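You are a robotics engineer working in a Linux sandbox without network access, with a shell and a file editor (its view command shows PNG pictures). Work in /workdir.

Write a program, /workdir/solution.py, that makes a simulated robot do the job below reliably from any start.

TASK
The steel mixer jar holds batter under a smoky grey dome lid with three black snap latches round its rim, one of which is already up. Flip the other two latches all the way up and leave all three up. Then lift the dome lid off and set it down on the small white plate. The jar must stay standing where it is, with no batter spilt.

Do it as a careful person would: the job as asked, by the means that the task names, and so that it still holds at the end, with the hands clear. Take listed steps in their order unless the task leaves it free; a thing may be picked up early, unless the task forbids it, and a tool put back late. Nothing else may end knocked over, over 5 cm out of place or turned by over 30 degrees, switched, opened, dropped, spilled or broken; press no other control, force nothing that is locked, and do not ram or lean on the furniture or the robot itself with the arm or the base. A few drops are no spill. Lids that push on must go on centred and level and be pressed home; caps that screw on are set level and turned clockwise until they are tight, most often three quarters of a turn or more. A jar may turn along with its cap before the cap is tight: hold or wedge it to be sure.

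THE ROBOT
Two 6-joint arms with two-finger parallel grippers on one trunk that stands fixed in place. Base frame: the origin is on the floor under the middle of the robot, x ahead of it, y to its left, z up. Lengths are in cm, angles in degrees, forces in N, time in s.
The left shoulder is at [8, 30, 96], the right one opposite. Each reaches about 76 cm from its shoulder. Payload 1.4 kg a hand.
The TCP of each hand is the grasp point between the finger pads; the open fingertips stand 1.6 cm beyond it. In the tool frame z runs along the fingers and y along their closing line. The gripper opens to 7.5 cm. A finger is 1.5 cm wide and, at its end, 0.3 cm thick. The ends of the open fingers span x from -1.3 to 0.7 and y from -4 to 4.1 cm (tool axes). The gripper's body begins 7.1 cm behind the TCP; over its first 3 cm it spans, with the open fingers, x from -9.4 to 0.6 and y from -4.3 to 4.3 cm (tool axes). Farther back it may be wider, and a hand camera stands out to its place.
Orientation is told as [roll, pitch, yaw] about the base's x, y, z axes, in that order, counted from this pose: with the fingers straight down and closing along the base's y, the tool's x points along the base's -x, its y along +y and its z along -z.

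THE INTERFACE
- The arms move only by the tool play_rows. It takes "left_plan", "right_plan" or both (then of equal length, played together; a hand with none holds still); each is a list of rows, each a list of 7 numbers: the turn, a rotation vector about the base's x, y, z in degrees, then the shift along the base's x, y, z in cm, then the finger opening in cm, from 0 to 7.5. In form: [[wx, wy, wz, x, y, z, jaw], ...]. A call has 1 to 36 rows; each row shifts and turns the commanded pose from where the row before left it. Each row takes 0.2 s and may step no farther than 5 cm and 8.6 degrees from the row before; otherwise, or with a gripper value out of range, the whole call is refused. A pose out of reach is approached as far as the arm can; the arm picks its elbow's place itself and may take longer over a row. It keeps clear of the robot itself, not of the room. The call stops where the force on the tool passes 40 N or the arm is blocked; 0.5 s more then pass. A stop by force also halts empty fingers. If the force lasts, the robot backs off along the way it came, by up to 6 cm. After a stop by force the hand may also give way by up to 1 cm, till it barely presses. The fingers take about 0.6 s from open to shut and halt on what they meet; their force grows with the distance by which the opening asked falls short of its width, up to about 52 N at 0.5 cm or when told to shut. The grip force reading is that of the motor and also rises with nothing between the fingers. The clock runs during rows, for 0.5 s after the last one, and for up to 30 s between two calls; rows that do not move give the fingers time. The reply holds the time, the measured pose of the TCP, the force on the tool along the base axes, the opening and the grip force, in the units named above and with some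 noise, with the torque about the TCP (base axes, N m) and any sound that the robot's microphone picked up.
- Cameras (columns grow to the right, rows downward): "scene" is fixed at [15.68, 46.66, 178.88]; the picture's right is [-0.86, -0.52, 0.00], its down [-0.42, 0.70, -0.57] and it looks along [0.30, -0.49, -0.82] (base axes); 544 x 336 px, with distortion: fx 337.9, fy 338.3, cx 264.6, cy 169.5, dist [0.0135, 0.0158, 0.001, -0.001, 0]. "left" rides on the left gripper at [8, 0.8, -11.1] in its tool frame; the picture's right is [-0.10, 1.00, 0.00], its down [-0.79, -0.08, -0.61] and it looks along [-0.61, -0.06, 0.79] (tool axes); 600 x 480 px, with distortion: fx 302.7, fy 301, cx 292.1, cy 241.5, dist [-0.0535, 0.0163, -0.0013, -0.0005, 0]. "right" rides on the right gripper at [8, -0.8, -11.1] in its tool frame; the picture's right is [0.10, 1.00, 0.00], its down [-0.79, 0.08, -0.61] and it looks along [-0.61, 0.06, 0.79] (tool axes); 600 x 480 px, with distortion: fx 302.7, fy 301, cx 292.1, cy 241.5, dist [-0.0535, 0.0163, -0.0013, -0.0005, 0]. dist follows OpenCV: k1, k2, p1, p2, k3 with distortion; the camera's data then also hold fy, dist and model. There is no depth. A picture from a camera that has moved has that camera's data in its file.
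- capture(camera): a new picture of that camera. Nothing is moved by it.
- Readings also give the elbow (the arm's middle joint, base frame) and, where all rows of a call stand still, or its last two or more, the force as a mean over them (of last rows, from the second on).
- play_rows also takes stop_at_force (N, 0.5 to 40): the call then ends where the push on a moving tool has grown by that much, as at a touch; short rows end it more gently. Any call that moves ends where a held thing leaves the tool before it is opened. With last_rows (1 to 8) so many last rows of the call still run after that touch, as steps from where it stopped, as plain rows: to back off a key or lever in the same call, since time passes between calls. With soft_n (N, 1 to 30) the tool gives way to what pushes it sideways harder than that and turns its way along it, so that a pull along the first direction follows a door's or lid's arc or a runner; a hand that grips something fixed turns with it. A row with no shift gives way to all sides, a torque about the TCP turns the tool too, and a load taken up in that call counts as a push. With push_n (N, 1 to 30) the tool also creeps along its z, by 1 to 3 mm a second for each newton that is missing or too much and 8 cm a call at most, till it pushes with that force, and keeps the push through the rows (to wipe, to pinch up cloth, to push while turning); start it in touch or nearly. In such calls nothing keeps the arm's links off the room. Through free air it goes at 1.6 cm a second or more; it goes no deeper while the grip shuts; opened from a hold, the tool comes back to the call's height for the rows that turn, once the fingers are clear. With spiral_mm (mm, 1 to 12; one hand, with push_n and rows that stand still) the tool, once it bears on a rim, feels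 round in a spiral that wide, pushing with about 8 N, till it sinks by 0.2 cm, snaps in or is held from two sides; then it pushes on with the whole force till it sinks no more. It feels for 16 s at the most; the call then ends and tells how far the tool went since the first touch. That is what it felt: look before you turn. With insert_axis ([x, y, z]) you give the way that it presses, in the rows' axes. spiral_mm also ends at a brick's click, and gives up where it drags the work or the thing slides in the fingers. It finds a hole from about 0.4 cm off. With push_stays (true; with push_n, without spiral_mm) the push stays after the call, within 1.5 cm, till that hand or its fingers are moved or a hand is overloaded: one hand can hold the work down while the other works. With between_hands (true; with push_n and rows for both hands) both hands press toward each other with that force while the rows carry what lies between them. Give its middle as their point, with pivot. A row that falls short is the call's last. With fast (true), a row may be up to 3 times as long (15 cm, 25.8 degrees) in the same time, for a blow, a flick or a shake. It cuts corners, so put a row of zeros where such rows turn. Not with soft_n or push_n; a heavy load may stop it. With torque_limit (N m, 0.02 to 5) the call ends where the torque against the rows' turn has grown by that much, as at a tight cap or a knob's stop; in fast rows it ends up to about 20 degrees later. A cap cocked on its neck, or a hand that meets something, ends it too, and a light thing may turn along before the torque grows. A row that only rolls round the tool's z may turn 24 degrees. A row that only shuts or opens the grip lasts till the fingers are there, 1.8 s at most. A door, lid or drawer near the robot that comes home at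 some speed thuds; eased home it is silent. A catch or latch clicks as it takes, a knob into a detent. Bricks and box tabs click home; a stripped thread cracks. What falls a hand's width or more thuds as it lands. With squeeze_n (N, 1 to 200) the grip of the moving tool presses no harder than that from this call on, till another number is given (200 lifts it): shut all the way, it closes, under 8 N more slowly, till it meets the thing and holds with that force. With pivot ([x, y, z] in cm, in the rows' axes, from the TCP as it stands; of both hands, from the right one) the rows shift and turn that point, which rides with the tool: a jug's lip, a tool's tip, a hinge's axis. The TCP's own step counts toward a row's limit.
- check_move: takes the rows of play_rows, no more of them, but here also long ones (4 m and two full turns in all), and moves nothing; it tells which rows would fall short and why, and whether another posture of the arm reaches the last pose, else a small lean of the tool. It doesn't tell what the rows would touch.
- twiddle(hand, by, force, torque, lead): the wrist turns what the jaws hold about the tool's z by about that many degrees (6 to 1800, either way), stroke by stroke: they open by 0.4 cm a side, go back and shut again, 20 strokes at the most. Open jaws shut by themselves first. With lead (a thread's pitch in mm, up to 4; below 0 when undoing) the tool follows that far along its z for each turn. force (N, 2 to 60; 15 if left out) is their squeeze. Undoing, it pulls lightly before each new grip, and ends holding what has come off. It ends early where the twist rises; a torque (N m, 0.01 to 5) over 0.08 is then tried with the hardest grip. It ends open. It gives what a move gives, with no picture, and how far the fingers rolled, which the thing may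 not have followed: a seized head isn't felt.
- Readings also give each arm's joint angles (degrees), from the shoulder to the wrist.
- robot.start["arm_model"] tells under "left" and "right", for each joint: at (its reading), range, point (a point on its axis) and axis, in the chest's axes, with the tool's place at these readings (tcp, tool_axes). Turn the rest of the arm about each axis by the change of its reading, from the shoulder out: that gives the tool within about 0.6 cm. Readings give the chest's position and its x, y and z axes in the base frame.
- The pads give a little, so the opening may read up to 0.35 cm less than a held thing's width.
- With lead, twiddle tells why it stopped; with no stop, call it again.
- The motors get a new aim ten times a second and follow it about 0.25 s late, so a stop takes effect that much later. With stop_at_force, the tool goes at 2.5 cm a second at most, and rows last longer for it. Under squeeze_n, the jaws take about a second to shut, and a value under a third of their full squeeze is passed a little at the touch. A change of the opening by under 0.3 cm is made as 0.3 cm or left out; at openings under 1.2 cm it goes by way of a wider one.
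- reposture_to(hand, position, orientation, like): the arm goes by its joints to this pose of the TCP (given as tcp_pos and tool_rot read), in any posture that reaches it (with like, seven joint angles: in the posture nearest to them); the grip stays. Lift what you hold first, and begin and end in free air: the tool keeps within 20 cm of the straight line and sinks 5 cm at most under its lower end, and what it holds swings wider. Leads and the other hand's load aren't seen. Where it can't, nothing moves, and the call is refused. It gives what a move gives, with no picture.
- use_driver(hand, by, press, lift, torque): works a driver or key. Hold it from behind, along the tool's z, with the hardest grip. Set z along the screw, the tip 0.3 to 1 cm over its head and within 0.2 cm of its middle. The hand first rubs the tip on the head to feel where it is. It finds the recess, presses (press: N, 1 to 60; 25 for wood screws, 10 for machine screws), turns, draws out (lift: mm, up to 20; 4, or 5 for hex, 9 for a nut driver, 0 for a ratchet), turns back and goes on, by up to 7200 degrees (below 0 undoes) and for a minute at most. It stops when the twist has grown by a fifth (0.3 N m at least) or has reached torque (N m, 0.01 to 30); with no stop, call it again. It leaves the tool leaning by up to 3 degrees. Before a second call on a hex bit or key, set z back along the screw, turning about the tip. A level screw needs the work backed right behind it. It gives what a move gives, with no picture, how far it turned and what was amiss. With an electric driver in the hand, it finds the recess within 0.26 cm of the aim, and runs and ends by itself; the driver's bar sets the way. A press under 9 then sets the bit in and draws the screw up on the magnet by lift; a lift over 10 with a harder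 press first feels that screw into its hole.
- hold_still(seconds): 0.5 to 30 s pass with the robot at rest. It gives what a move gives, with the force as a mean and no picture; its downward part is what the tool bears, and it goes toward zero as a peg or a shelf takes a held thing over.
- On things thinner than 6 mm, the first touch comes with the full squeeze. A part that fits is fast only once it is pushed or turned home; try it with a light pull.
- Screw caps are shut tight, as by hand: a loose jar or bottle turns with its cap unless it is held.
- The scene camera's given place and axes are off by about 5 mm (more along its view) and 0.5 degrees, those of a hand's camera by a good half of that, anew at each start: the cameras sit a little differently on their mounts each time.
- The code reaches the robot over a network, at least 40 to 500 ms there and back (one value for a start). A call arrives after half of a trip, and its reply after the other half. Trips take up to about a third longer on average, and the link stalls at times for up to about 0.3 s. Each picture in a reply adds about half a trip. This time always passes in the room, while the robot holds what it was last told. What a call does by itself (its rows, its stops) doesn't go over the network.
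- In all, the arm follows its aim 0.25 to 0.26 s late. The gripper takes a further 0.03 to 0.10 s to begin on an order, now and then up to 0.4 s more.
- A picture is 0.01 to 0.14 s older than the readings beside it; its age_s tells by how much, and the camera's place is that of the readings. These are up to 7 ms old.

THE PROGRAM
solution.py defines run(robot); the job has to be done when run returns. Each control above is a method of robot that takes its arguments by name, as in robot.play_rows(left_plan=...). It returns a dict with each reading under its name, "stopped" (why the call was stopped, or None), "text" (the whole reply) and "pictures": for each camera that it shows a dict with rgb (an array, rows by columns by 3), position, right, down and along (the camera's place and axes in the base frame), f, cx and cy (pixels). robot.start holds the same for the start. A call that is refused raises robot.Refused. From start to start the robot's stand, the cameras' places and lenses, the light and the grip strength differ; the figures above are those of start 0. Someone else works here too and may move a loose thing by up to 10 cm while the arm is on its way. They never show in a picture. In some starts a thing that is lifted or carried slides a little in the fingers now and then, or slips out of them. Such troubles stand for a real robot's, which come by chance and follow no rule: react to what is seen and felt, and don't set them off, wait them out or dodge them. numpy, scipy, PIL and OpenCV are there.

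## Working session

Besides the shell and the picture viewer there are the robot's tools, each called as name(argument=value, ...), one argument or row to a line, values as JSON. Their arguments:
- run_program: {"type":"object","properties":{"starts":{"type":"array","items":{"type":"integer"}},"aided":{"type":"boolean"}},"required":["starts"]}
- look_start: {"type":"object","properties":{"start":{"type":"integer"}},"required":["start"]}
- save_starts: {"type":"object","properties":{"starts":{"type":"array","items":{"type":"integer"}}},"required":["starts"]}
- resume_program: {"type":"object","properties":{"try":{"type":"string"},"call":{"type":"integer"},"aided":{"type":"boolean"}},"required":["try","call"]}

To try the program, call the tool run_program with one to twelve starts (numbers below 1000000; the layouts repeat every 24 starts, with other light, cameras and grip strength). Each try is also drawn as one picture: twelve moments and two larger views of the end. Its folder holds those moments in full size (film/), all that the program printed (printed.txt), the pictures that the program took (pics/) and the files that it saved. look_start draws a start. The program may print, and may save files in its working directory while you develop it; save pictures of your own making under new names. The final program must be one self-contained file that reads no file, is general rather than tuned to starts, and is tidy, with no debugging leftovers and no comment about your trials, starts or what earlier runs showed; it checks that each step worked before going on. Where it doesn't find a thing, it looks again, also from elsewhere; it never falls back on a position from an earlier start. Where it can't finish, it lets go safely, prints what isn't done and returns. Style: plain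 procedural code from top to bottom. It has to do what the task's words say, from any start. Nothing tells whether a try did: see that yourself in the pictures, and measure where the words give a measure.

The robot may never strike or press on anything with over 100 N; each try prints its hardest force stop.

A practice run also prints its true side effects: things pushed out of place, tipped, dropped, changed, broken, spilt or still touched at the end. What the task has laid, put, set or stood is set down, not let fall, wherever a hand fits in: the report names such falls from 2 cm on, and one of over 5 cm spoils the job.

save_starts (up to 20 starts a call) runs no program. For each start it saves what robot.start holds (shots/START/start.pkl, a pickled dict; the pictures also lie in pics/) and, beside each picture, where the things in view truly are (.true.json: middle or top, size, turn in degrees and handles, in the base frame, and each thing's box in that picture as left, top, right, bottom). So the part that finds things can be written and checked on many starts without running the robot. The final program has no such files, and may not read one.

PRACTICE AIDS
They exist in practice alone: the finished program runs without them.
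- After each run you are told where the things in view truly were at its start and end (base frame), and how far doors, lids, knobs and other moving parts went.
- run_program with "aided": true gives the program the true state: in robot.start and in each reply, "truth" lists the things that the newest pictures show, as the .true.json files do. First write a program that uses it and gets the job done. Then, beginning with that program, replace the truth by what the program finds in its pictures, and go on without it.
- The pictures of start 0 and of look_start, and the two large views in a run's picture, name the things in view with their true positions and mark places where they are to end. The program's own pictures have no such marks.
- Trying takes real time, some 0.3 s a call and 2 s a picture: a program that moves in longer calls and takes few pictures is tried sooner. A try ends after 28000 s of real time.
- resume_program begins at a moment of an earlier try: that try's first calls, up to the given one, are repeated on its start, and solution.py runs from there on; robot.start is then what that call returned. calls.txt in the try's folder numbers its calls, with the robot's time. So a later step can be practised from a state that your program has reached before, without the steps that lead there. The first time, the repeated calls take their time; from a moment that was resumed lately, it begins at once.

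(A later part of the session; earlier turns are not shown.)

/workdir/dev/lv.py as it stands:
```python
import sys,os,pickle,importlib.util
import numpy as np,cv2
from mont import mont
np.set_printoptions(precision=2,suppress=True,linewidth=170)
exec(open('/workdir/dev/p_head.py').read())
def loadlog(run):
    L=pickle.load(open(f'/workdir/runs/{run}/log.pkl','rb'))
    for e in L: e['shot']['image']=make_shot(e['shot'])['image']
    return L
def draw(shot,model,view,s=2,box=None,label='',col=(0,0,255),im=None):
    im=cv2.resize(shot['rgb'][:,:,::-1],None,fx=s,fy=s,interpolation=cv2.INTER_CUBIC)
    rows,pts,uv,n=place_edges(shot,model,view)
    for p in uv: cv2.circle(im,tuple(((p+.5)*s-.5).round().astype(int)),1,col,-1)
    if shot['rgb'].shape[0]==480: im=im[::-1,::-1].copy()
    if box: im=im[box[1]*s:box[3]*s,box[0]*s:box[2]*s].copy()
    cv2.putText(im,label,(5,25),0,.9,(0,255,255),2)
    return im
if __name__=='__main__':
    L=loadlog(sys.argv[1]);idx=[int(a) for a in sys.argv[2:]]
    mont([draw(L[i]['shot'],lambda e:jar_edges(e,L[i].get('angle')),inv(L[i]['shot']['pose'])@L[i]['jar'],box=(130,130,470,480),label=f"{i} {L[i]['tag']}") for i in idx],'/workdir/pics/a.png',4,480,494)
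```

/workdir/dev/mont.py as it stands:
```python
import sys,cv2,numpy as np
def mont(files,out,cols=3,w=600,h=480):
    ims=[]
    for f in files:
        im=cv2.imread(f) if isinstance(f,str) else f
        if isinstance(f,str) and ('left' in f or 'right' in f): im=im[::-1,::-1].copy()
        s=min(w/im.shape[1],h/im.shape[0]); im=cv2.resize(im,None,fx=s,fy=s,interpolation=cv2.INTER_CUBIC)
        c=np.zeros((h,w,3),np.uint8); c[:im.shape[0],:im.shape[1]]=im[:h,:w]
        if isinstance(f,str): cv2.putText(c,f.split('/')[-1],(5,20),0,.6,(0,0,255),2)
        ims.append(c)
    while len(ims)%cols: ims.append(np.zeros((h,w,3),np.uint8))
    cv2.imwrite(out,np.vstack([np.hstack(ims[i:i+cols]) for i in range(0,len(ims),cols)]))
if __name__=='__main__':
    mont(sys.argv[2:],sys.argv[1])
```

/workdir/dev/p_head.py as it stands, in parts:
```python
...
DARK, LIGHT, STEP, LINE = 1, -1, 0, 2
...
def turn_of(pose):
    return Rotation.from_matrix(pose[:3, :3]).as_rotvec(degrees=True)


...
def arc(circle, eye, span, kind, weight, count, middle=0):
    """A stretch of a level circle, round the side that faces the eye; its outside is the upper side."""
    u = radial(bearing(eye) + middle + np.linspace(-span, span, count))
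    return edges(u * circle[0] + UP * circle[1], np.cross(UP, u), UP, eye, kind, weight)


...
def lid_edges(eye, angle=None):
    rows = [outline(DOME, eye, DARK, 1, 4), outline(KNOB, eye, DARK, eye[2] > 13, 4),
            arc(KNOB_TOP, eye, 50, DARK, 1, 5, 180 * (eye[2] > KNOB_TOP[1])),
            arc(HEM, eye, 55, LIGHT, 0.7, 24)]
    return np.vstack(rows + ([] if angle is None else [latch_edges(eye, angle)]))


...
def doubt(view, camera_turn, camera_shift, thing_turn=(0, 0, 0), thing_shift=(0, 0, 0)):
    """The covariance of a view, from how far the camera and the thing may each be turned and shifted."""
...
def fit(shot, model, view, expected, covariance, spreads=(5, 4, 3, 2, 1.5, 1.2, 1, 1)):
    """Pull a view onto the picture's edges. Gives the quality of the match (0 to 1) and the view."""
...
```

run_program(
  starts=[12,13,14,15,16,17,18,19,20,21],
  aided=true,
)

```text
start 12: the program ran to its end; ended at 135 s after 128 calls; force stops 0; side effects: none; picture: runs/015_start12/film.png
truly, at the start (base frame, cm): back lid clamp middle [51.7, -10.9, 107.8], turned to -0.0 degrees (shut 0.0, open 115.0); right lid clamp middle [51.8, 3.0, 107.8], turned to -0.0 degrees (shut 0.0, open 115.0); mixer jar middle [57.4, -4.3, 99.4], turned -13.0 degrees; side plate middle [44.0, 22.0, 91.0], turned -90.0 degrees; purple spoon middle [69.9, 27.2, 90.7], turned -6.0 degrees; dome lid middle [56.0, -4.0, 111.7], turned -13.0 degrees; lid stopper middle [56.3, -4.1, 117.1], turned -13.0 degrees; scalloped glass bowl middle [67.0, -44.5, 92.6], turned -90.0 degrees
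truly, at the end (base frame, cm): back lid clamp middle [44.5, 13.0, 95.4], turned to 114.2 degrees (shut 0.0, open 115.0); right lid clamp middle [36.5, 25.4, 94.9], turned to 114.6 degrees (shut 0.0, open 115.0); mixer jar middle [57.4, -4.5, 99.4], turned -13.0 degrees; lid stopper middle [44.4, 21.9, 101.1], turned 21.0 degrees; dome lid middle [44.3, 21.7, 95.6], turned 21.0 degrees; side plate middle [43.9, 22.0, 91.0], turned -90.0 degrees; front lid clamp middle [51.5, 26.4, 95.2], turned to 113.4 degrees (shut 0.0, open 115.0); potato stick middle [64.0, -42.5, 93.3], turned 58.0 degrees; potato stick middle [66.1, -45.5, 92.9], turned -2.0 degrees; potato stick middle [66.9, -43.3, 92.3], turned -23.0 degrees; potato stick middle [65.6, -47.3, 92.2], turned -17.0 degrees; potato stick middle [66.9, -44.2, 92.1], turned -20.0 degrees; potato stick middle [67.6, -41.8, 92.0], turned -22.0 degrees; scalloped glass bowl middle [67.0, -44.5, 92.6], turned -90.0 degrees; potato stick middle [66.3, -46.3, 91.9], turned -15.0 degrees; potato stick middle [67.5, -45.5, 92.1], turned -19.0 degrees
truly, parts that move: back lid clamp turns from 0 (shut) to 115 (open) degrees: -0 at the start, -0 to 115 on the way, 114.2 at the end; right lid clamp turns from 0 (shut) to 115 (open) degrees: -0 at the start, -0 to 115 on the way, 114.6 at the end; front lid clamp turns from 0 (shut) to 115 (open) degrees: 114.8 at the start, 113.4 to 114.8 on the way, 113.4 at the end
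back 1.5 115.0 righ 1.5 115.0 w 2.02

start 13: the program ran to its end; ended at 172 s after 123 calls; force stops 0; side effects: none; picture: runs/015_start13/film.png
truly, at the start (base frame, cm): back lid clamp middle [51.7, -5.9, 107.8], turned to -0.0 degrees (shut 0.0, open 115.0); right lid clamp middle [51.8, 8.0, 107.8], turned to -0.0 degrees (shut 0.0, open 115.0); mixer jar middle [57.4, 0.7, 99.4], turned -13.0 degrees; side plate middle [44.0, 27.0, 91.0], turned -90.0 degrees; dome lid middle [56.0, 1.0, 111.7], turned -13.0 degrees; lid stopper middle [56.3, 0.9, 117.1], turned -13.0 degrees; purple spoon middle [69.9, 32.2, 90.7], turned -6.0 degrees; potato stick middle [64.0, -37.5, 93.3], turned 58.0 degrees; potato stick middle [65.6, -42.3, 92.2], turned -17.0 degrees; potato stick middle [66.1, -40.5, 92.9], turned -2.0 degrees; black board middle [62.0, 1.9, 90.4], turned -50.0 degrees; potato stick middle [66.7, -43.5, 92.5], turned -5.0 degrees; potato stick middle [66.3, -41.3, 91.9], turned -15.0 degrees
truly, at the end (base frame, cm): back lid clamp middle [44.6, 18.7, 95.0], turned to 114.1 degrees (shut 0.0, open 115.0); right lid clamp middle [36.2, 30.9, 95.2], turned to 114.6 degrees (shut 0.0, open 115.0); mixer jar middle [57.7, 0.7, 99.4], turned -12.0 degrees; lid stopper middle [44.3, 27.3, 101.1], turned 22.0 degrees; dome lid middle [44.1, 27.4, 95.6], turned 22.0 degrees; side plate middle [44.0, 27.0, 91.0], turned -90.0 degrees; front lid clamp middle [51.3, 32.3, 95.3], turned to 113.0 degrees (shut 0.0, open 115.0); potato stick middle [64.0, -37.5, 93.3], turned 58.0 degrees; potato stick middle [66.1, -40.5, 92.9], turned -2.0 degrees; potato stick middle [65.6, -42.3, 92.2], turned -17.0 degrees; potato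 stick middle [66.9, -38.3, 92.3], turned -23.0 degrees; potato stick middle [66.9, -39.2, 92.1], turned -20.0 degrees; potato stick middle [66.3, -41.3, 91.9], turned -15.0 degrees; scalloped glass bowl middle [67.0, -39.5, 92.6], turned -90.0 degrees; potato stick middle [67.6, -36.8, 92.0], turned -22.0 degrees; potato stick middle [66.7, -43.5, 92.5], turned -5.0 degrees
truly, parts that move: back lid clamp turns from 0 (shut) to 115 (open) degrees: -0 at the start, -0 to 115 on the way, 114.1 at the end; right lid clamp turns from 0 (shut) to 115 (open) degrees: -0 at the start, -0 to 115 on the way, 114.6 at the end; front lid clamp turns from 0 (shut) to 115 (open) degrees: 114.8 at the start, 113 to 114.8 on the way, 113 at the end
back 1.59 115.0 righ 1.48 115.0 w 2.0

start 14: the program ran to its end; ended at 124 s after 122 calls; force stops 0; side effects: none; picture: runs/015_start14/film.png
truly, at the start (base frame, cm): back lid clamp middle [51.7, -5.9, 107.8], turned to -0.0 degrees (shut 0.0, open 115.0); right lid clamp middle [51.8, 8.0, 107.8], turned to -0.0 degrees (shut 0.0, open 115.0); mixer jar middle [57.4, 0.7, 99.4], turned -13.0 degrees; side plate middle [44.0, 27.0, 91.0], turned -90.0 degrees; dome lid middle [56.0, 1.0, 111.7], turned -13.0 degrees; lid stopper middle [56.3, 0.9, 117.1], turned -13.0 degrees; potato stick middle [64.0, -37.5, 93.3], turned 58.0 degrees; purple spoon middle [69.9, 32.2, 90.7], turned -6.0 degrees; potato stick middle [65.6, -42.3, 92.2], turned -17.0 degrees; black board middle [62.0, 1.9, 90.4], turned -50.0 degrees; potato stick middle [66.1, -40.5, 92.9], turned -2.0 degrees; potato stick middle [66.7, -43.5, 92.5], turned -5.0 degrees; potato stick middle [66.3, -41.3, 91.9], turned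 -15.0 degrees
truly, at the end (base frame, cm): back lid clamp middle [44.9, 18.6, 95.0], turned to 113.5 degrees (shut 0.0, open 115.0); right lid clamp middle [36.5, 30.8, 95.0], turned to 113.7 degrees (shut 0.0, open 115.0); mixer jar middle [57.5, 0.9, 99.4], turned -13.0 degrees; lid stopper middle [44.5, 27.3, 101.1], turned 22.0 degrees; dome lid middle [44.4, 27.3, 95.6], turned 22.0 degrees; side plate middle [44.0, 27.0, 91.0], turned -90.0 degrees; front lid clamp middle [51.5, 32.2, 95.5], turned to 113.8 degrees (shut 0.0, open 115.0); potato stick middle [64.0, -37.5, 93.3], turned 58.0 degrees; potato stick middle [66.1, -40.5, 92.9], turned -2.0 degrees; potato stick middle [65.6, -42.3, 92.2], turned -17.0 degrees; potato stick middle [66.9, -38.3, 92.3], turned -23.0 degrees; potato stick middle [66.9, -39.2, 92.1], turned -20.0 degrees; potato stick middle [66.3, -41.3, 91.9], turned -15.0 degrees; scalloped glass bowl middle [67.0, -39.5, 92.6], turned -90.0 degrees; potato stick middle [67.6, -36.8, 92.0], turned -22.0 degrees; potato stick middle [66.7, -43.5, 92.5], turned -5.0 degrees
truly, parts that move: back lid clamp turns from 0 (shut) to 115 (open) degrees: -0 at the start, -0 to 115 on the way, 113.5 at the end; right lid clamp turns from 0 (shut) to 115 (open) degrees: -0 at the start, -0 to 115 on the way, 113.7 at the end; front lid clamp turns from 0 (shut) to 115 (open) degrees: 114.8 at the start, 113.8 to 114.8 on the way, 113.8 at the end
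back 1.51 115.0 righ 1.48 115.0 w 2.0

start 15: the program ran to its end; ended at 119 s after 126 calls; force stops 0; side effects: none; picture: runs/015_start15/film.png
truly, at the start (base frame, cm): back lid clamp middle [51.7, -5.9, 107.8], turned to -0.0 degrees (shut 0.0, open 115.0); right lid clamp middle [51.8, 8.0, 107.8], turned to -0.0 degrees (shut 0.0, open 115.0); mixer jar middle [57.4, 0.7, 99.4], turned -13.0 degrees; side plate middle [44.0, 27.0, 91.0], turned -90.0 degrees; dome lid middle [56.0, 1.0, 111.7], turned -13.0 degrees; lid stopper middle [56.3, 0.9, 117.1], turned -13.0 degrees; potato stick middle [64.0, -37.5, 93.3], turned 58.0 degrees; purple spoon middle [69.9, 32.2, 90.7], turned -6.0 degrees; potato stick middle [65.6, -42.3, 92.2], turned -17.0 degrees; potato stick middle [66.1, -40.5, 92.9], turned -2.0 degrees; potato stick middle [66.7, -43.5, 92.5], turned -5.0 degrees; black board middle [62.0, 1.9, 90.4], turned -50.0 degrees; scalloped glass bowl middle [67.0, -39.5, 92.6], turned -90.0 degrees
truly, at the end (base frame, cm): back lid clamp middle [45.0, 18.2, 95.3], turned to 113.6 degrees (shut 0.0, open 115.0); right lid clamp middle [36.7, 30.4, 94.8], turned to 114.2 degrees (shut 0.0, open 115.0); mixer jar middle [57.2, 0.4, 99.4], turned -14.0 degrees; lid stopper middle [44.6, 27.0, 101.1], turned 22.0 degrees; dome lid middle [44.6, 26.8, 95.6], turned 22.0 degrees; side plate middle [44.0, 27.1, 91.0], turned -91.0 degrees; front lid clamp middle [51.7, 31.7, 95.4], turned to 114.1 degrees (shut 0.0, open 115.0); potato stick middle [64.0, -37.5, 93.3], turned 58.0 degrees; potato stick middle [66.1, -40.5, 92.9], turned -2.0 degrees; potato stick middle [65.6, -42.3, 92.2], turned -17.0 degrees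; potato stick middle [66.9, -38.3, 92.3], turned -23.0 degrees; potato stick middle [66.9, -39.2, 92.1], turned -20.0 degrees; potato stick middle [66.3, -41.3, 91.9], turned -15.0 degrees; scalloped glass bowl middle [67.0, -39.5, 92.6], turned -90.0 degrees; potato stick middle [66.7, -43.5, 92.5], turned -5.0 degrees; potato stick middle [67.5, -40.5, 92.1], turned -19.0 degrees
truly, parts that move: back lid clamp turns from 0 (shut) to 115 (open) degrees: -0 at the start, -0 to 115 on the way, 113.6 at the end; right lid clamp turns from 0 (shut) to 115 (open) degrees: -0 at the start, -0 to 115 on the way, 114.2 at the end; front lid clamp turns from 0 (shut) to 115 (open) degrees: 114.8 at the start, 114.1 to 114.8 on the way, 114.1 at the end
back 1.48 115.0 righ 1.48 115.0 w 2.03

start 16: the program ran to its end; ended at 145 s after 128 calls; force stops 0; side effects: none; picture: runs/015_start16/film.png
truly, at the start (base frame, cm): back lid clamp middle [51.7, -5.9, 107.8], turned to -0.0 degrees (shut 0.0, open 115.0); right lid clamp middle [51.8, 8.0, 107.8], turned to -0.0 degrees (shut 0.0, open 115.0); mixer jar middle [57.4, 0.7, 99.4], turned -13.0 degrees; side plate middle [44.0, 27.0, 91.0], turned -90.0 degrees; dome lid middle [56.0, 1.0, 111.7], turned -13.0 degrees; lid stopper middle [56.3, 0.9, 117.1], turned -13.0 degrees; purple spoon middle [69.9, 32.2, 90.7], turned -6.0 degrees; potato stick middle [64.0, -37.5, 93.3], turned 58.0 degrees; potato stick middle [65.6, -42.3, 92.2], turned -17.0 degrees; black board middle [62.0, 1.9, 90.4], turned -50.0 degrees; potato stick middle [66.1, -40.5, 92.9], turned -2.0 degrees; potato stick middle [66.7, -43.5, 92.5], turned -5.0 degrees
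truly, at the end (base frame, cm): back lid clamp middle [45.0, 17.9, 95.0], turned to 114.0 degrees (shut 0.0, open 115.0); right lid clamp middle [37.6, 30.8, 94.7], turned to 114.2 degrees (shut 0.0, open 115.0); mixer jar middle [57.5, 0.7, 99.4], turned -16.0 degrees; lid stopper middle [44.9, 26.6, 101.1], turned 18.0 degrees; dome lid middle [45.1, 26.6, 95.6], turned 18.0 degrees; side plate middle [44.1, 26.4, 91.0], turned -84.0 degrees; front lid clamp middle [52.6, 30.9, 95.9], turned to 113.4 degrees (shut 0.0, open 115.0); potato stick middle [64.0, -37.5, 93.3], turned 58.0 degrees; potato stick middle [66.1, -40.5, 92.9], turned -2.0 degrees; potato stick middle [65.6, -42.3, 92.2], turned -17.0 degrees; potato stick middle [66.9, -38.3, 92.3], turned -23.0 degrees; potato stick middle [66.9, -39.2, 92.1], turned -20.0 degrees; potato stick middle [66.3, -41.3, 91.9], turned -15.0 degrees; scalloped glass bowl middle [67.0, -39.5, 92.6], turned -90.0 degrees; potato stick middle [66.7, -43.5, 92.5], turned -5.0 degrees; potato stick middle [67.5, -40.5, 92.1], turned -19.0 degrees
truly, parts that move: back lid clamp turns from 0 (shut) to 115 (open) degrees: -0 at the start, -0 to 115 on the way, 114 at the end; right lid clamp turns from 0 (shut) to 115 (open) degrees: -0 at the start, -0 to 115 on the way, 114.2 at the end; front lid clamp turns from 0 (shut) to 115 (open) degrees: 114.8 at the start, 113.4 to 114.8 on the way, 113.4 at the end
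back 1.56 115.0 righ 1.5 115.0 w 2.02

start 17: the program ran to its end; ended at 143 s after 118 calls; force stops 0; side effects: none; picture: runs/015_start17/film.png
truly, at the start (base frame, cm): back lid clamp middle [51.7, -5.9, 107.8], turned to -0.0 degrees (shut 0.0, open 115.0); right lid clamp middle [51.8, 8.0, 107.8], turned to -0.0 degrees (shut 0.0, open 115.0); mixer jar middle [57.4, 0.7, 99.4], turned -13.0 degrees; side plate middle [44.0, 27.0, 91.0], turned -90.0 degrees; dome lid middle [56.0, 1.0, 111.7], turned -13.0 degrees; lid stopper middle [56.3, 0.9, 117.1], turned -13.0 degrees; potato stick middle [64.0, -37.5, 93.3], turned 58.0 degrees; purple spoon middle [69.9, 32.2, 90.7], turned -6.0 degrees; potato stick middle [65.6, -42.3, 92.2], turned -17.0 degrees; potato stick middle [66.1, -40.5, 92.9], turned -2.0 degrees; black board middle [62.0, 1.9, 90.4], turned -50.0 degrees; potato stick middle [66.7, -43.5, 92.5], turned -5.0 degrees; potato stick middle [66.3, -41.3, 91.9], turned -15.0 degrees; potato stick middle [66.9, -39.2, 92.1], turned -20.0 degrees; potato stick middle [66.9, -38.3, 92.3], turned -23.0 degrees; scalloped glass bowl middle [67.0, -39.5, 92.6], turned -90.0 degrees
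truly, at the end (base frame, cm): back lid clamp middle [44.9, 18.2, 95.3], turned to 113.9 degrees (shut 0.0, open 115.0); right lid clamp middle [36.6, 30.5, 94.8], turned to 114.4 degrees (shut 0.0, open 115.0); mixer jar middle [57.5, 0.8, 99.4], turned -15.0 degrees; lid stopper middle [44.5, 27.0, 101.1], turned 22.0 degrees; dome lid middle [44.5, 26.9, 95.6], turned 22.0 degrees; side plate middle [44.0, 27.0, 91.0], turned -90.0 degrees; front lid clamp middle [51.7, 31.7, 95.4], turned to 114.0 degrees (shut 0.0, open 115.0); potato stick middle [64.0, -37.5, 93.3], turned 58.0 degrees; potato stick middle [66.1, -40.5, 92.9], turned -2.0 degrees; potato stick middle [65.6, -42.3, 92.2], turned -17.0 degrees; potato stick middle [66.9, -38.3, 92.3], turned -23.0 degrees; potato stick middle [66.9, -39.2, 92.1], turned -20.0 degrees; potato stick middle [66.3, -41.3, 91.9], turned -15.0 degrees; scalloped glass bowl middle [67.0, -39.5, 92.6], turned -90.0 degrees; potato stick middle [67.6, -36.8, 92.0], turned -22.0 degrees; potato stick middle [66.7, -43.5, 92.5], turned -5.0 degrees
truly, parts that move: back lid clamp turns from 0 (shut) to 115 (open) degrees: -0 at the start, -0 to 115 on the way, 113.9 at the end; right lid clamp turns from 0 (shut) to 115 (open) degrees: -0 at the start, -0 to 115 on the way, 114.4 at the end; front lid clamp turns from 0 (shut) to 115 (open) degrees: 114.8 at the start, 114 to 114.8 on the way, 114 at the end
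back 1.48 115.0 righ 1.48 115.0 w 2.02

start 18: the program ran to its end; ended at 132 s after 126 calls; force stops 0; side effects: none; picture: runs/015_start18/film.png
truly, at the start (base frame, cm): back lid clamp middle [51.7, -5.9, 107.8], turned to -0.0 degrees (shut 0.0, open 115.0); right lid clamp middle [51.8, 8.0, 107.8], turned to -0.0 degrees (shut 0.0, open 115.0); mixer jar middle [57.4, 0.7, 99.4], turned -13.0 degrees; side plate middle [44.0, 27.0, 91.0], turned -90.0 degrees; dome lid middle [56.0, 1.0, 111.7], turned -13.0 degrees; lid stopper middle [56.3, 0.9, 117.1], turned -13.0 degrees; purple spoon middle [69.9, 32.2, 90.7], turned -6.0 degrees; potato stick middle [64.0, -37.5, 93.3], turned 58.0 degrees; black board middle [62.0, 1.9, 90.4], turned -50.0 degrees; potato stick middle [65.6, -42.3, 92.2], turned -17.0 degrees; potato stick middle [66.1, -40.5, 92.9], turned -2.0 degrees; potato stick middle [66.7, -43.5, 92.5], turned -5.0 degrees; potato stick middle [66.3, -41.3, 91.9], turned -15.0 degrees
truly, at the end (base frame, cm): back lid clamp middle [45.1, 18.1, 95.2], turned to 114.4 degrees (shut 0.0, open 115.0); right lid clamp middle [37.3, 30.7, 94.7], turned to 114.0 degrees (shut 0.0, open 115.0); mixer jar middle [57.4, 1.0, 99.4], turned -15.0 degrees; lid stopper middle [44.9, 26.8, 101.1], turned 19.0 degrees; dome lid middle [45.0, 26.7, 95.6], turned 19.0 degrees; side plate middle [44.3, 26.7, 91.0], turned -87.0 degrees; front lid clamp middle [52.4, 31.2, 95.6], turned to 113.6 degrees (shut 0.0, open 115.0); potato stick middle [64.0, -37.5, 93.3], turned 58.0 degrees; potato stick middle [66.1, -40.5, 92.9], turned -2.0 degrees; potato stick middle [65.6, -42.3, 92.2], turned -17.0 degrees; potato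 stick middle [66.9, -38.3, 92.3], turned -23.0 degrees; potato stick middle [66.9, -39.2, 92.1], turned -20.0 degrees; potato stick middle [66.3, -41.3, 91.9], turned -15.0 degrees; scalloped glass bowl middle [67.0, -39.5, 92.6], turned -90.0 degrees; potato stick middle [67.6, -36.8, 92.0], turned -22.0 degrees; potato stick middle [66.7, -43.5, 92.5], turned -5.0 degrees
truly, parts that move: back lid clamp turns from 0 (shut) to 115 (open) degrees: -0 at the start, -0 to 115 on the way, 114.4 at the end; right lid clamp turns from 0 (shut) to 115 (open) degrees: -0 at the start, -0 to 115 on the way, 114 at the end; front lid clamp turns from 0 (shut) to 115 (open) degrees: 114.8 at the start, 113.6 to 114.8 on the way, 113.6 at the end
back 1.5 115.0 righ 1.5 115.0 w 2.02

start 19: the program ran to its end; ended at 123 s after 132 calls; force stops 0; side effects: plate was pushed out of place; picture: runs/015_start19/film.png
truly, at the start (base frame, cm): back lid clamp middle [51.7, -5.9, 107.8], turned to -0.0 degrees (shut 0.0, open 115.0); right lid clamp middle [51.8, 8.0, 107.8], turned to -0.0 degrees (shut 0.0, open 115.0); mixer jar middle [57.4, 0.7, 99.4], turned -13.0 degrees; side plate middle [44.0, 27.0, 91.0], turned -90.0 degrees; dome lid middle [56.0, 1.0, 111.7], turned -13.0 degrees; lid stopper middle [56.3, 0.9, 117.1], turned -13.0 degrees; purple spoon middle [69.9, 32.2, 90.7], turned -6.0 degrees; black board middle [62.0, 1.9, 90.4], turned -50.0 degrees; scalloped glass bowl middle [67.0, -39.5, 92.6], turned -90.0 degrees
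truly, at the end (base frame, cm): back lid clamp middle [39.8, 19.5, 95.5], turned to 113.5 degrees (shut 0.0, open 115.0); right lid clamp middle [33.1, 32.7, 94.5], turned to 114.5 degrees (shut 0.0, open 115.0); mixer jar middle [57.3, 0.4, 99.4], turned -16.0 degrees; lid stopper middle [40.0, 28.4, 101.3], turned 15.0 degrees; dome lid middle [40.4, 28.2, 95.8], turned 15.0 degrees; side plate middle [38.8, 28.6, 91.0], turned -94.0 degrees; front lid clamp middle [48.1, 32.2, 96.0], turned to 112.4 degrees (shut 0.0, open 115.0); potato stick middle [64.0, -37.5, 93.3], turned 58.0 degrees; potato stick middle [66.1, -40.5, 92.9], turned -2.0 degrees; potato stick middle [65.6, -42.3, 92.2], turned -17.0 degrees; potato stick middle [66.9, -38.3, 92.3], turned -23.0 degrees; potato stick middle [66.9, -39.2, 92.1], turned -20.0 degrees; potato stick middle [66.3, -41.3, 91.9], turned -15.0 degrees; scalloped glass bowl middle [67.0, -39.5, 92.6], turned -90.0 degrees; potato stick middle [66.7, -43.5, 92.5], turned -5.0 degrees; potato stick middle [67.5, -40.5, 92.1], turned -19.0 degrees
truly, parts that move: back lid clamp turns from 0 (shut) to 115 (open) degrees: -0 at the start, -0 to 115 on the way, 113.5 at the end; right lid clamp turns from 0 (shut) to 115 (open) degrees: -0 at the start, -0 to 115 on the way, 114.5 at the end; front lid clamp turns from 0 (shut) to 115 (open) degrees: 114.8 at the start, 112.4 to 114.8 on the way, 112.4 at the end
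back 1.63 115.0 righ 1.48 115.0 w 2.01

start 20: the program ran to its end; ended at 135 s after 121 calls; force stops 0; side effects: none; picture: runs/015_start20/film.png
truly, at the start (base frame, cm): back lid clamp middle [51.7, -5.9, 107.8], turned to -0.0 degrees (shut 0.0, open 115.0); right lid clamp middle [51.8, 8.0, 107.8], turned to -0.0 degrees (shut 0.0, open 115.0); mixer jar middle [57.4, 0.7, 99.4], turned -13.0 degrees; side plate middle [44.0, 27.0, 91.0], turned -90.0 degrees; dome lid middle [56.0, 1.0, 111.7], turned -13.0 degrees; lid stopper middle [56.3, 0.9, 117.1], turned -13.0 degrees; potato stick middle [64.0, -37.5, 93.3], turned 58.0 degrees; purple spoon middle [69.9, 32.2, 90.7], turned -6.0 degrees; potato stick middle [65.6, -42.3, 92.2], turned -17.0 degrees; black board middle [62.0, 1.9, 90.4], turned -50.0 degrees; potato stick middle [66.1, -40.5, 92.9], turned -2.0 degrees; potato stick middle [66.7, -43.5, 92.5], turned -5.0 degrees
truly, at the end (base frame, cm): back lid clamp middle [45.1, 18.2, 95.2], turned to 114.4 degrees (shut 0.0, open 115.0); right lid clamp middle [37.0, 30.6, 94.8], turned to 113.9 degrees (shut 0.0, open 115.0); mixer jar middle [57.5, 0.7, 99.4], turned -14.0 degrees; lid stopper middle [44.8, 27.0, 101.1], turned 21.0 degrees; dome lid middle [44.8, 26.9, 95.6], turned 21.0 degrees; side plate middle [44.2, 26.9, 91.0], turned -89.0 degrees; front lid clamp middle [52.1, 31.6, 95.4], turned to 113.5 degrees (shut 0.0, open 115.0); potato stick middle [64.0, -37.5, 93.3], turned 58.0 degrees; potato stick middle [66.1, -40.5, 92.9], turned -2.0 degrees; potato stick middle [65.6, -42.3, 92.2], turned -17.0 degrees; potato stick middle [66.9, -38.3, 92.3], turned -23.0 degrees; potato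 stick middle [66.9, -39.2, 92.1], turned -20.0 degrees; potato stick middle [66.3, -41.3, 91.9], turned -15.0 degrees; scalloped glass bowl middle [67.0, -39.5, 92.6], turned -90.0 degrees; potato stick middle [66.7, -43.5, 92.5], turned -5.0 degrees; potato stick middle [67.5, -40.5, 92.1], turned -19.0 degrees
truly, parts that move: back lid clamp turns from 0 (shut) to 115 (open) degrees: -0 at the start, -0 to 115 on the way, 114.4 at the end; right lid clamp turns from 0 (shut) to 115 (open) degrees: -0 at the start, -0 to 115 on the way, 113.9 at the end; front lid clamp turns from 0 (shut) to 115 (open) degrees: 114.8 at the start, 113.5 to 114.8 on the way, 113.5 at the end
back 1.48 115.0 righ 1.48 115.0 w 2.04

start 21: the program ran to its end; ended at 120 s after 122 calls; force stops 0; side effects: none; picture: runs/015_start21/film.png
truly, at the start (base frame, cm): back lid clamp middle [51.7, -5.9, 107.8], turned to -0.0 degrees (shut 0.0, open 115.0); right lid clamp middle [51.8, 8.0, 107.8], turned to -0.0 degrees (shut 0.0, open 115.0); mixer jar middle [57.4, 0.7, 99.4], turned -13.0 degrees; side plate middle [44.0, 27.0, 91.0], turned -90.0 degrees; dome lid middle [56.0, 1.0, 111.7], turned -13.0 degrees; lid stopper middle [56.3, 0.9, 117.1], turned -13.0 degrees; potato stick middle [64.0, -37.5, 93.3], turned 58.0 degrees; purple spoon middle [69.9, 32.2, 90.7], turned -6.0 degrees; potato stick middle [65.6, -42.3, 92.2], turned -17.0 degrees; black board middle [62.0, 1.9, 90.4], turned -50.0 degrees; potato stick middle [66.1, -40.5, 92.9], turned -2.0 degrees; potato stick middle [66.7, -43.5, 92.5], turned -5.0 degrees; potato stick middle [66.3, -41.3, 91.9], turned -15.0 degrees
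truly, at the end (base frame, cm): back lid clamp middle [44.5, 18.0, 95.4], turned to 114.0 degrees (shut 0.0, open 115.0); right lid clamp middle [36.3, 30.3, 94.9], turned to 113.7 degrees (shut 0.0, open 115.0); mixer jar middle [57.4, 0.8, 99.4], turned -12.0 degrees; lid stopper middle [44.3, 26.9, 101.1], turned 21.0 degrees; dome lid middle [44.2, 26.6, 95.6], turned 21.0 degrees; side plate middle [44.0, 27.0, 91.0], turned -90.0 degrees; front lid clamp middle [51.4, 31.3, 95.1], turned to 114.0 degrees (shut 0.0, open 115.0); potato stick middle [64.0, -37.5, 93.3], turned 58.0 degrees; potato stick middle [66.1, -40.5, 92.9], turned -2.0 degrees; potato stick middle [65.6, -42.3, 92.2], turned -17.0 degrees; potato stick middle [66.9, -38.3, 92.3], turned -23.0 degrees; potato stick middle [66.9, -39.2, 92.1], turned -20.0 degrees; potato stick middle [66.3, -41.3, 91.9], turned -15.0 degrees; scalloped glass bowl middle [67.0, -39.5, 92.6], turned -90.0 degrees; potato stick middle [67.6, -36.8, 92.0], turned -22.0 degrees; potato stick middle [66.7, -43.5, 92.5], turned -5.0 degrees
truly, parts that move: back lid clamp turns from 0 (shut) to 115 (open) degrees: -0 at the start, -0 to 115 on the way, 114 at the end; right lid clamp turns from 0 (shut) to 115 (open) degrees: -0 at the start, -0 to 115 on the way, 113.7 at the end; front lid clamp turns from 0 (shut) to 115 (open) degrees: 114.8 at the start, 114 to 114.8 on the way, 114 at the end
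back 1.51 115.0 righ 1.51 115.0 w 2.02
```

```bash
cd /workdir/runs/015_start19; tail -48 dbg.txt | sed -e 's/|right[^|]*|back[^|]*|front[^|]*//' -e 's/|lid s[^|]*//' | cut -c1-230
```

```text
h8 2.01
  #106 l 105.5 4 [36.2, 30.72, 97.74] [0.2, -56.3, -25.3] F [1.8, 2.5, 1.5] w 2.01 58.8  
  #107 capture left |mixer [57.3, 0.4, 99.4] -16.0 0|dome  [43.5, 27.3, 100.3] 21.0 5|side  [44.0, 27.0, 91.0] -90.0 0
h4 2.01
  #108 l 106.6 2 [35.95, 30.68, 96.05] [0.0, -56.1, -25.0] F [-0.5, 0.9, 1.3] w 2.01 59.2  
  #109 capture left |mixer [57.3, 0.4, 99.4] -16.0 0|dome  [43.3, 27.3, 98.6] 21.0 5|side  [44.0, 27.0, 91.0] -90.0 0
h2 2.01
  #110 l 108.1 4 [35.99, 30.67, 95.09] [0.2, -56.2, -25.3] F [-0.8, 0.0, 0.9] w 2.01 59.4  
  #111 capture left |mixer [57.3, 0.4, 99.4] -16.0 0|dome  [43.4, 27.3, 97.6] 21.0 5|side  [44.0, 27.0, 91.0] -90.0 0
down 2.01
  down 95.11 [-0.8  0.   0.9] [43.4, 27.3, 97.6] 5
  #112 l 109.6 4 [36.02, 30.69, 94.12] [0.1, -56.2, -25.2] F [-1.0, 0.5, 1.3] w 2.01 58.8  
  #113 capture left |mixer [57.3, 0.4, 99.4] -16.0 0|dome  [43.4, 27.3, 96.7] 21.0 5|side  [44.0, 27.0, 91.0] -90.0 0
down 2.01
  down 94.16 [-1.   0.5  1.3] [43.4, 27.3, 96.7] 5
  #114 l 111.1 4 [36.28, 30.77, 93.54] [1.2, -56.8, -26.0] F [-0.1, -0.2, 2.9] w 2.01 58.8  
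  #115 capture left |mixer [57.3, 0.4, 99.4] -16.0 0|dome  [43.6, 27.3, 96.2] 21.0 6|side  [44.0, 27.0, 91.0] -90.0 0
down 2.01
  down 93.55 [-0.1 -0.2  2.9] [43.6, 27.3, 96.2] 6
  #116 l 112.5 4 [36.7, 30.78, 93.08] [3.2, -58.3, -27.9] F [0.0, 1.1, 2.3] w 2.01 58.7  
  #117 capture left |mixer [57.3, 0.4, 99.4] -16.0 0|dome  [44.0, 27.3, 96.0] 21.0 8|side  [44.0, 27.0, 91.0] -90.0 0
down 2.01
  down 93.11 [0.  1.1 2.3] [44.0, 27.3, 96.0] 8
  #118 l 114.0 4 [37.22, 30.73, 92.91] [4.0, -59.8, -28.9] F [-0.6, 0.1, 3.9] w 2.01 59.0  
  #119 capture left |mixer [57.3, 0.4, 99.4] -16.0 0|dome  [44.4, 27.2, 96.1] 21.0 9|side  [44.0, 27.0, 91.0] -90.0 0
down 2.01
  down 92.94 [-0.6  0.1  3.9] [44.4, 27.2, 96.1] 9
  #120 l 115.5 4 [37.78, 30.65, 92.75] [5.8, -61.7, -31.0] F [-1.1, -0.1, 7.4] w 2.01 59.0  
  #121 capture left |mixer [57.3, 0.4, 99.4] -16.0 0|dome  [44.9, 26.9, 96.3] 20.0 11|side  [44.0, 27.0, 91.0] -90.0 0
down 2.01
  down 92.79 [-1.1 -0.1  7.4] [44.9, 26.9, 96.3] 11
  #122 l 116.9 4 [38.31, 30.54, 92.57] [7.8, -63.4, -33.2] F [-1.7, 1.3, 8.2] w 2.01 59.0  
  #123 capture left |mixer [57.3, 0.4, 99.4] -16.0 0|dome  [45.2, 26.7, 96.5] 20.0 13|side  [44.0, 27.0, 91.0] -90.0 0
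down 2.01
  down 92.62 [-1.7  1.3  8.2] [45.2, 26.7, 96.5] 13
  #124 l 118.2 2 [37.97, 30.64, 91.77] [7.0, -62.4, -32.2] F [-0.4, -0.5, 4.0] w 4.52 0.0  
  #125 capture left |mixer [57.3, 0.4, 99.4] -16.0 0|dome  [45.5, 26.9, 95.8] 20.0 6|side  [44.0, 27.1, 91.0] -89.0 0
open 4.52
  #126 l 120.0 6 [30.06, 33.49, 93.14] [2.0, -58.0, -27.0] F [0.8, -2.7, -2.9] w 4.52 0.0  
  #127 capture left |mixer [57.3, 0.4, 99.4] -16.0 0|dome  [40.4, 28.2, 95.8] 15.0 6|side  [38.8, 28.6, 91.0] -94.0 0
away 4.52
  #128 l 121.5 4 [29.46, 33.91, 102.76] [0.2, -40.5, -25.7] F [-3.2, -0.4, -4.9] w 7.49 0.0  
  #129 capture left |mixer [57.3, 0.4, 99.4] -16.0 0|dome  [40.4, 28.2, 95.8] 15.0 6|side  [38.8, 28.6, 91.0] -94.0 0
check 7.49
  #130 l 122.8 3 [31.93, 33.09, 110.02] [0.3, -30.0, -20.1] F [-3.0, 0.8, -5.3] w 7.49 0.0  
  #131 capture left |mixer [57.3, 0.4, 99.4] -16.0 0|dome  [40.4, 28.2, 95.8] 15.0 6|side  [38.8, 28.6, 91.0] -94.0 0
end 7.49
  #132 capture scene |mixer [57.3, 0.4, 99.4] -16.0 0|dome  [40.4, 28.2, 95.8] 15.0 6|side  [38.8, 28.6, 91.0] -94.0 0
```

```bash
cd /workdir/dev
cat > v6.py <<'E'
from lv import *
ims=[]
for run,t in (('015_start12','h8'),('015_start14','over'),('015_start16','h4'),('015_start19','lifted')):
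    L=loadlog(run);e=[e for e in L if e['tag']==t][0];sh=e['shot']
    exp=inv(sh['pose'])@e['jar']
    q,view=fit(sh,lambda eye:lid_edges(eye,115),exp,exp,doubt(exp,3,.5));print(q,turn_of(inv(exp)@view))
    im=draw(sh,lambda eye:np.vstack([lid_edges(eye,115),arc((6.6,16.4),eye,75,STEP,1,30),arc((7.6,17.3),eye,85,STEP,1,30)]),view,s=3,box=(150,130,470,350),label=t)
    ims.append(im)
mont(ims,'/workdir/pics/a.png',2,960,660)
E
python v6.py
```

```text
0.5417296113637784 [-0.13  0.35 -0.05]
0.6110504281584199 [ 0.44 -0.85  0.14]
0.5256805878438046 [ 0.38 -1.94 -0.04]
0.632375092503384 [-0.34  0.54  0.27]
```

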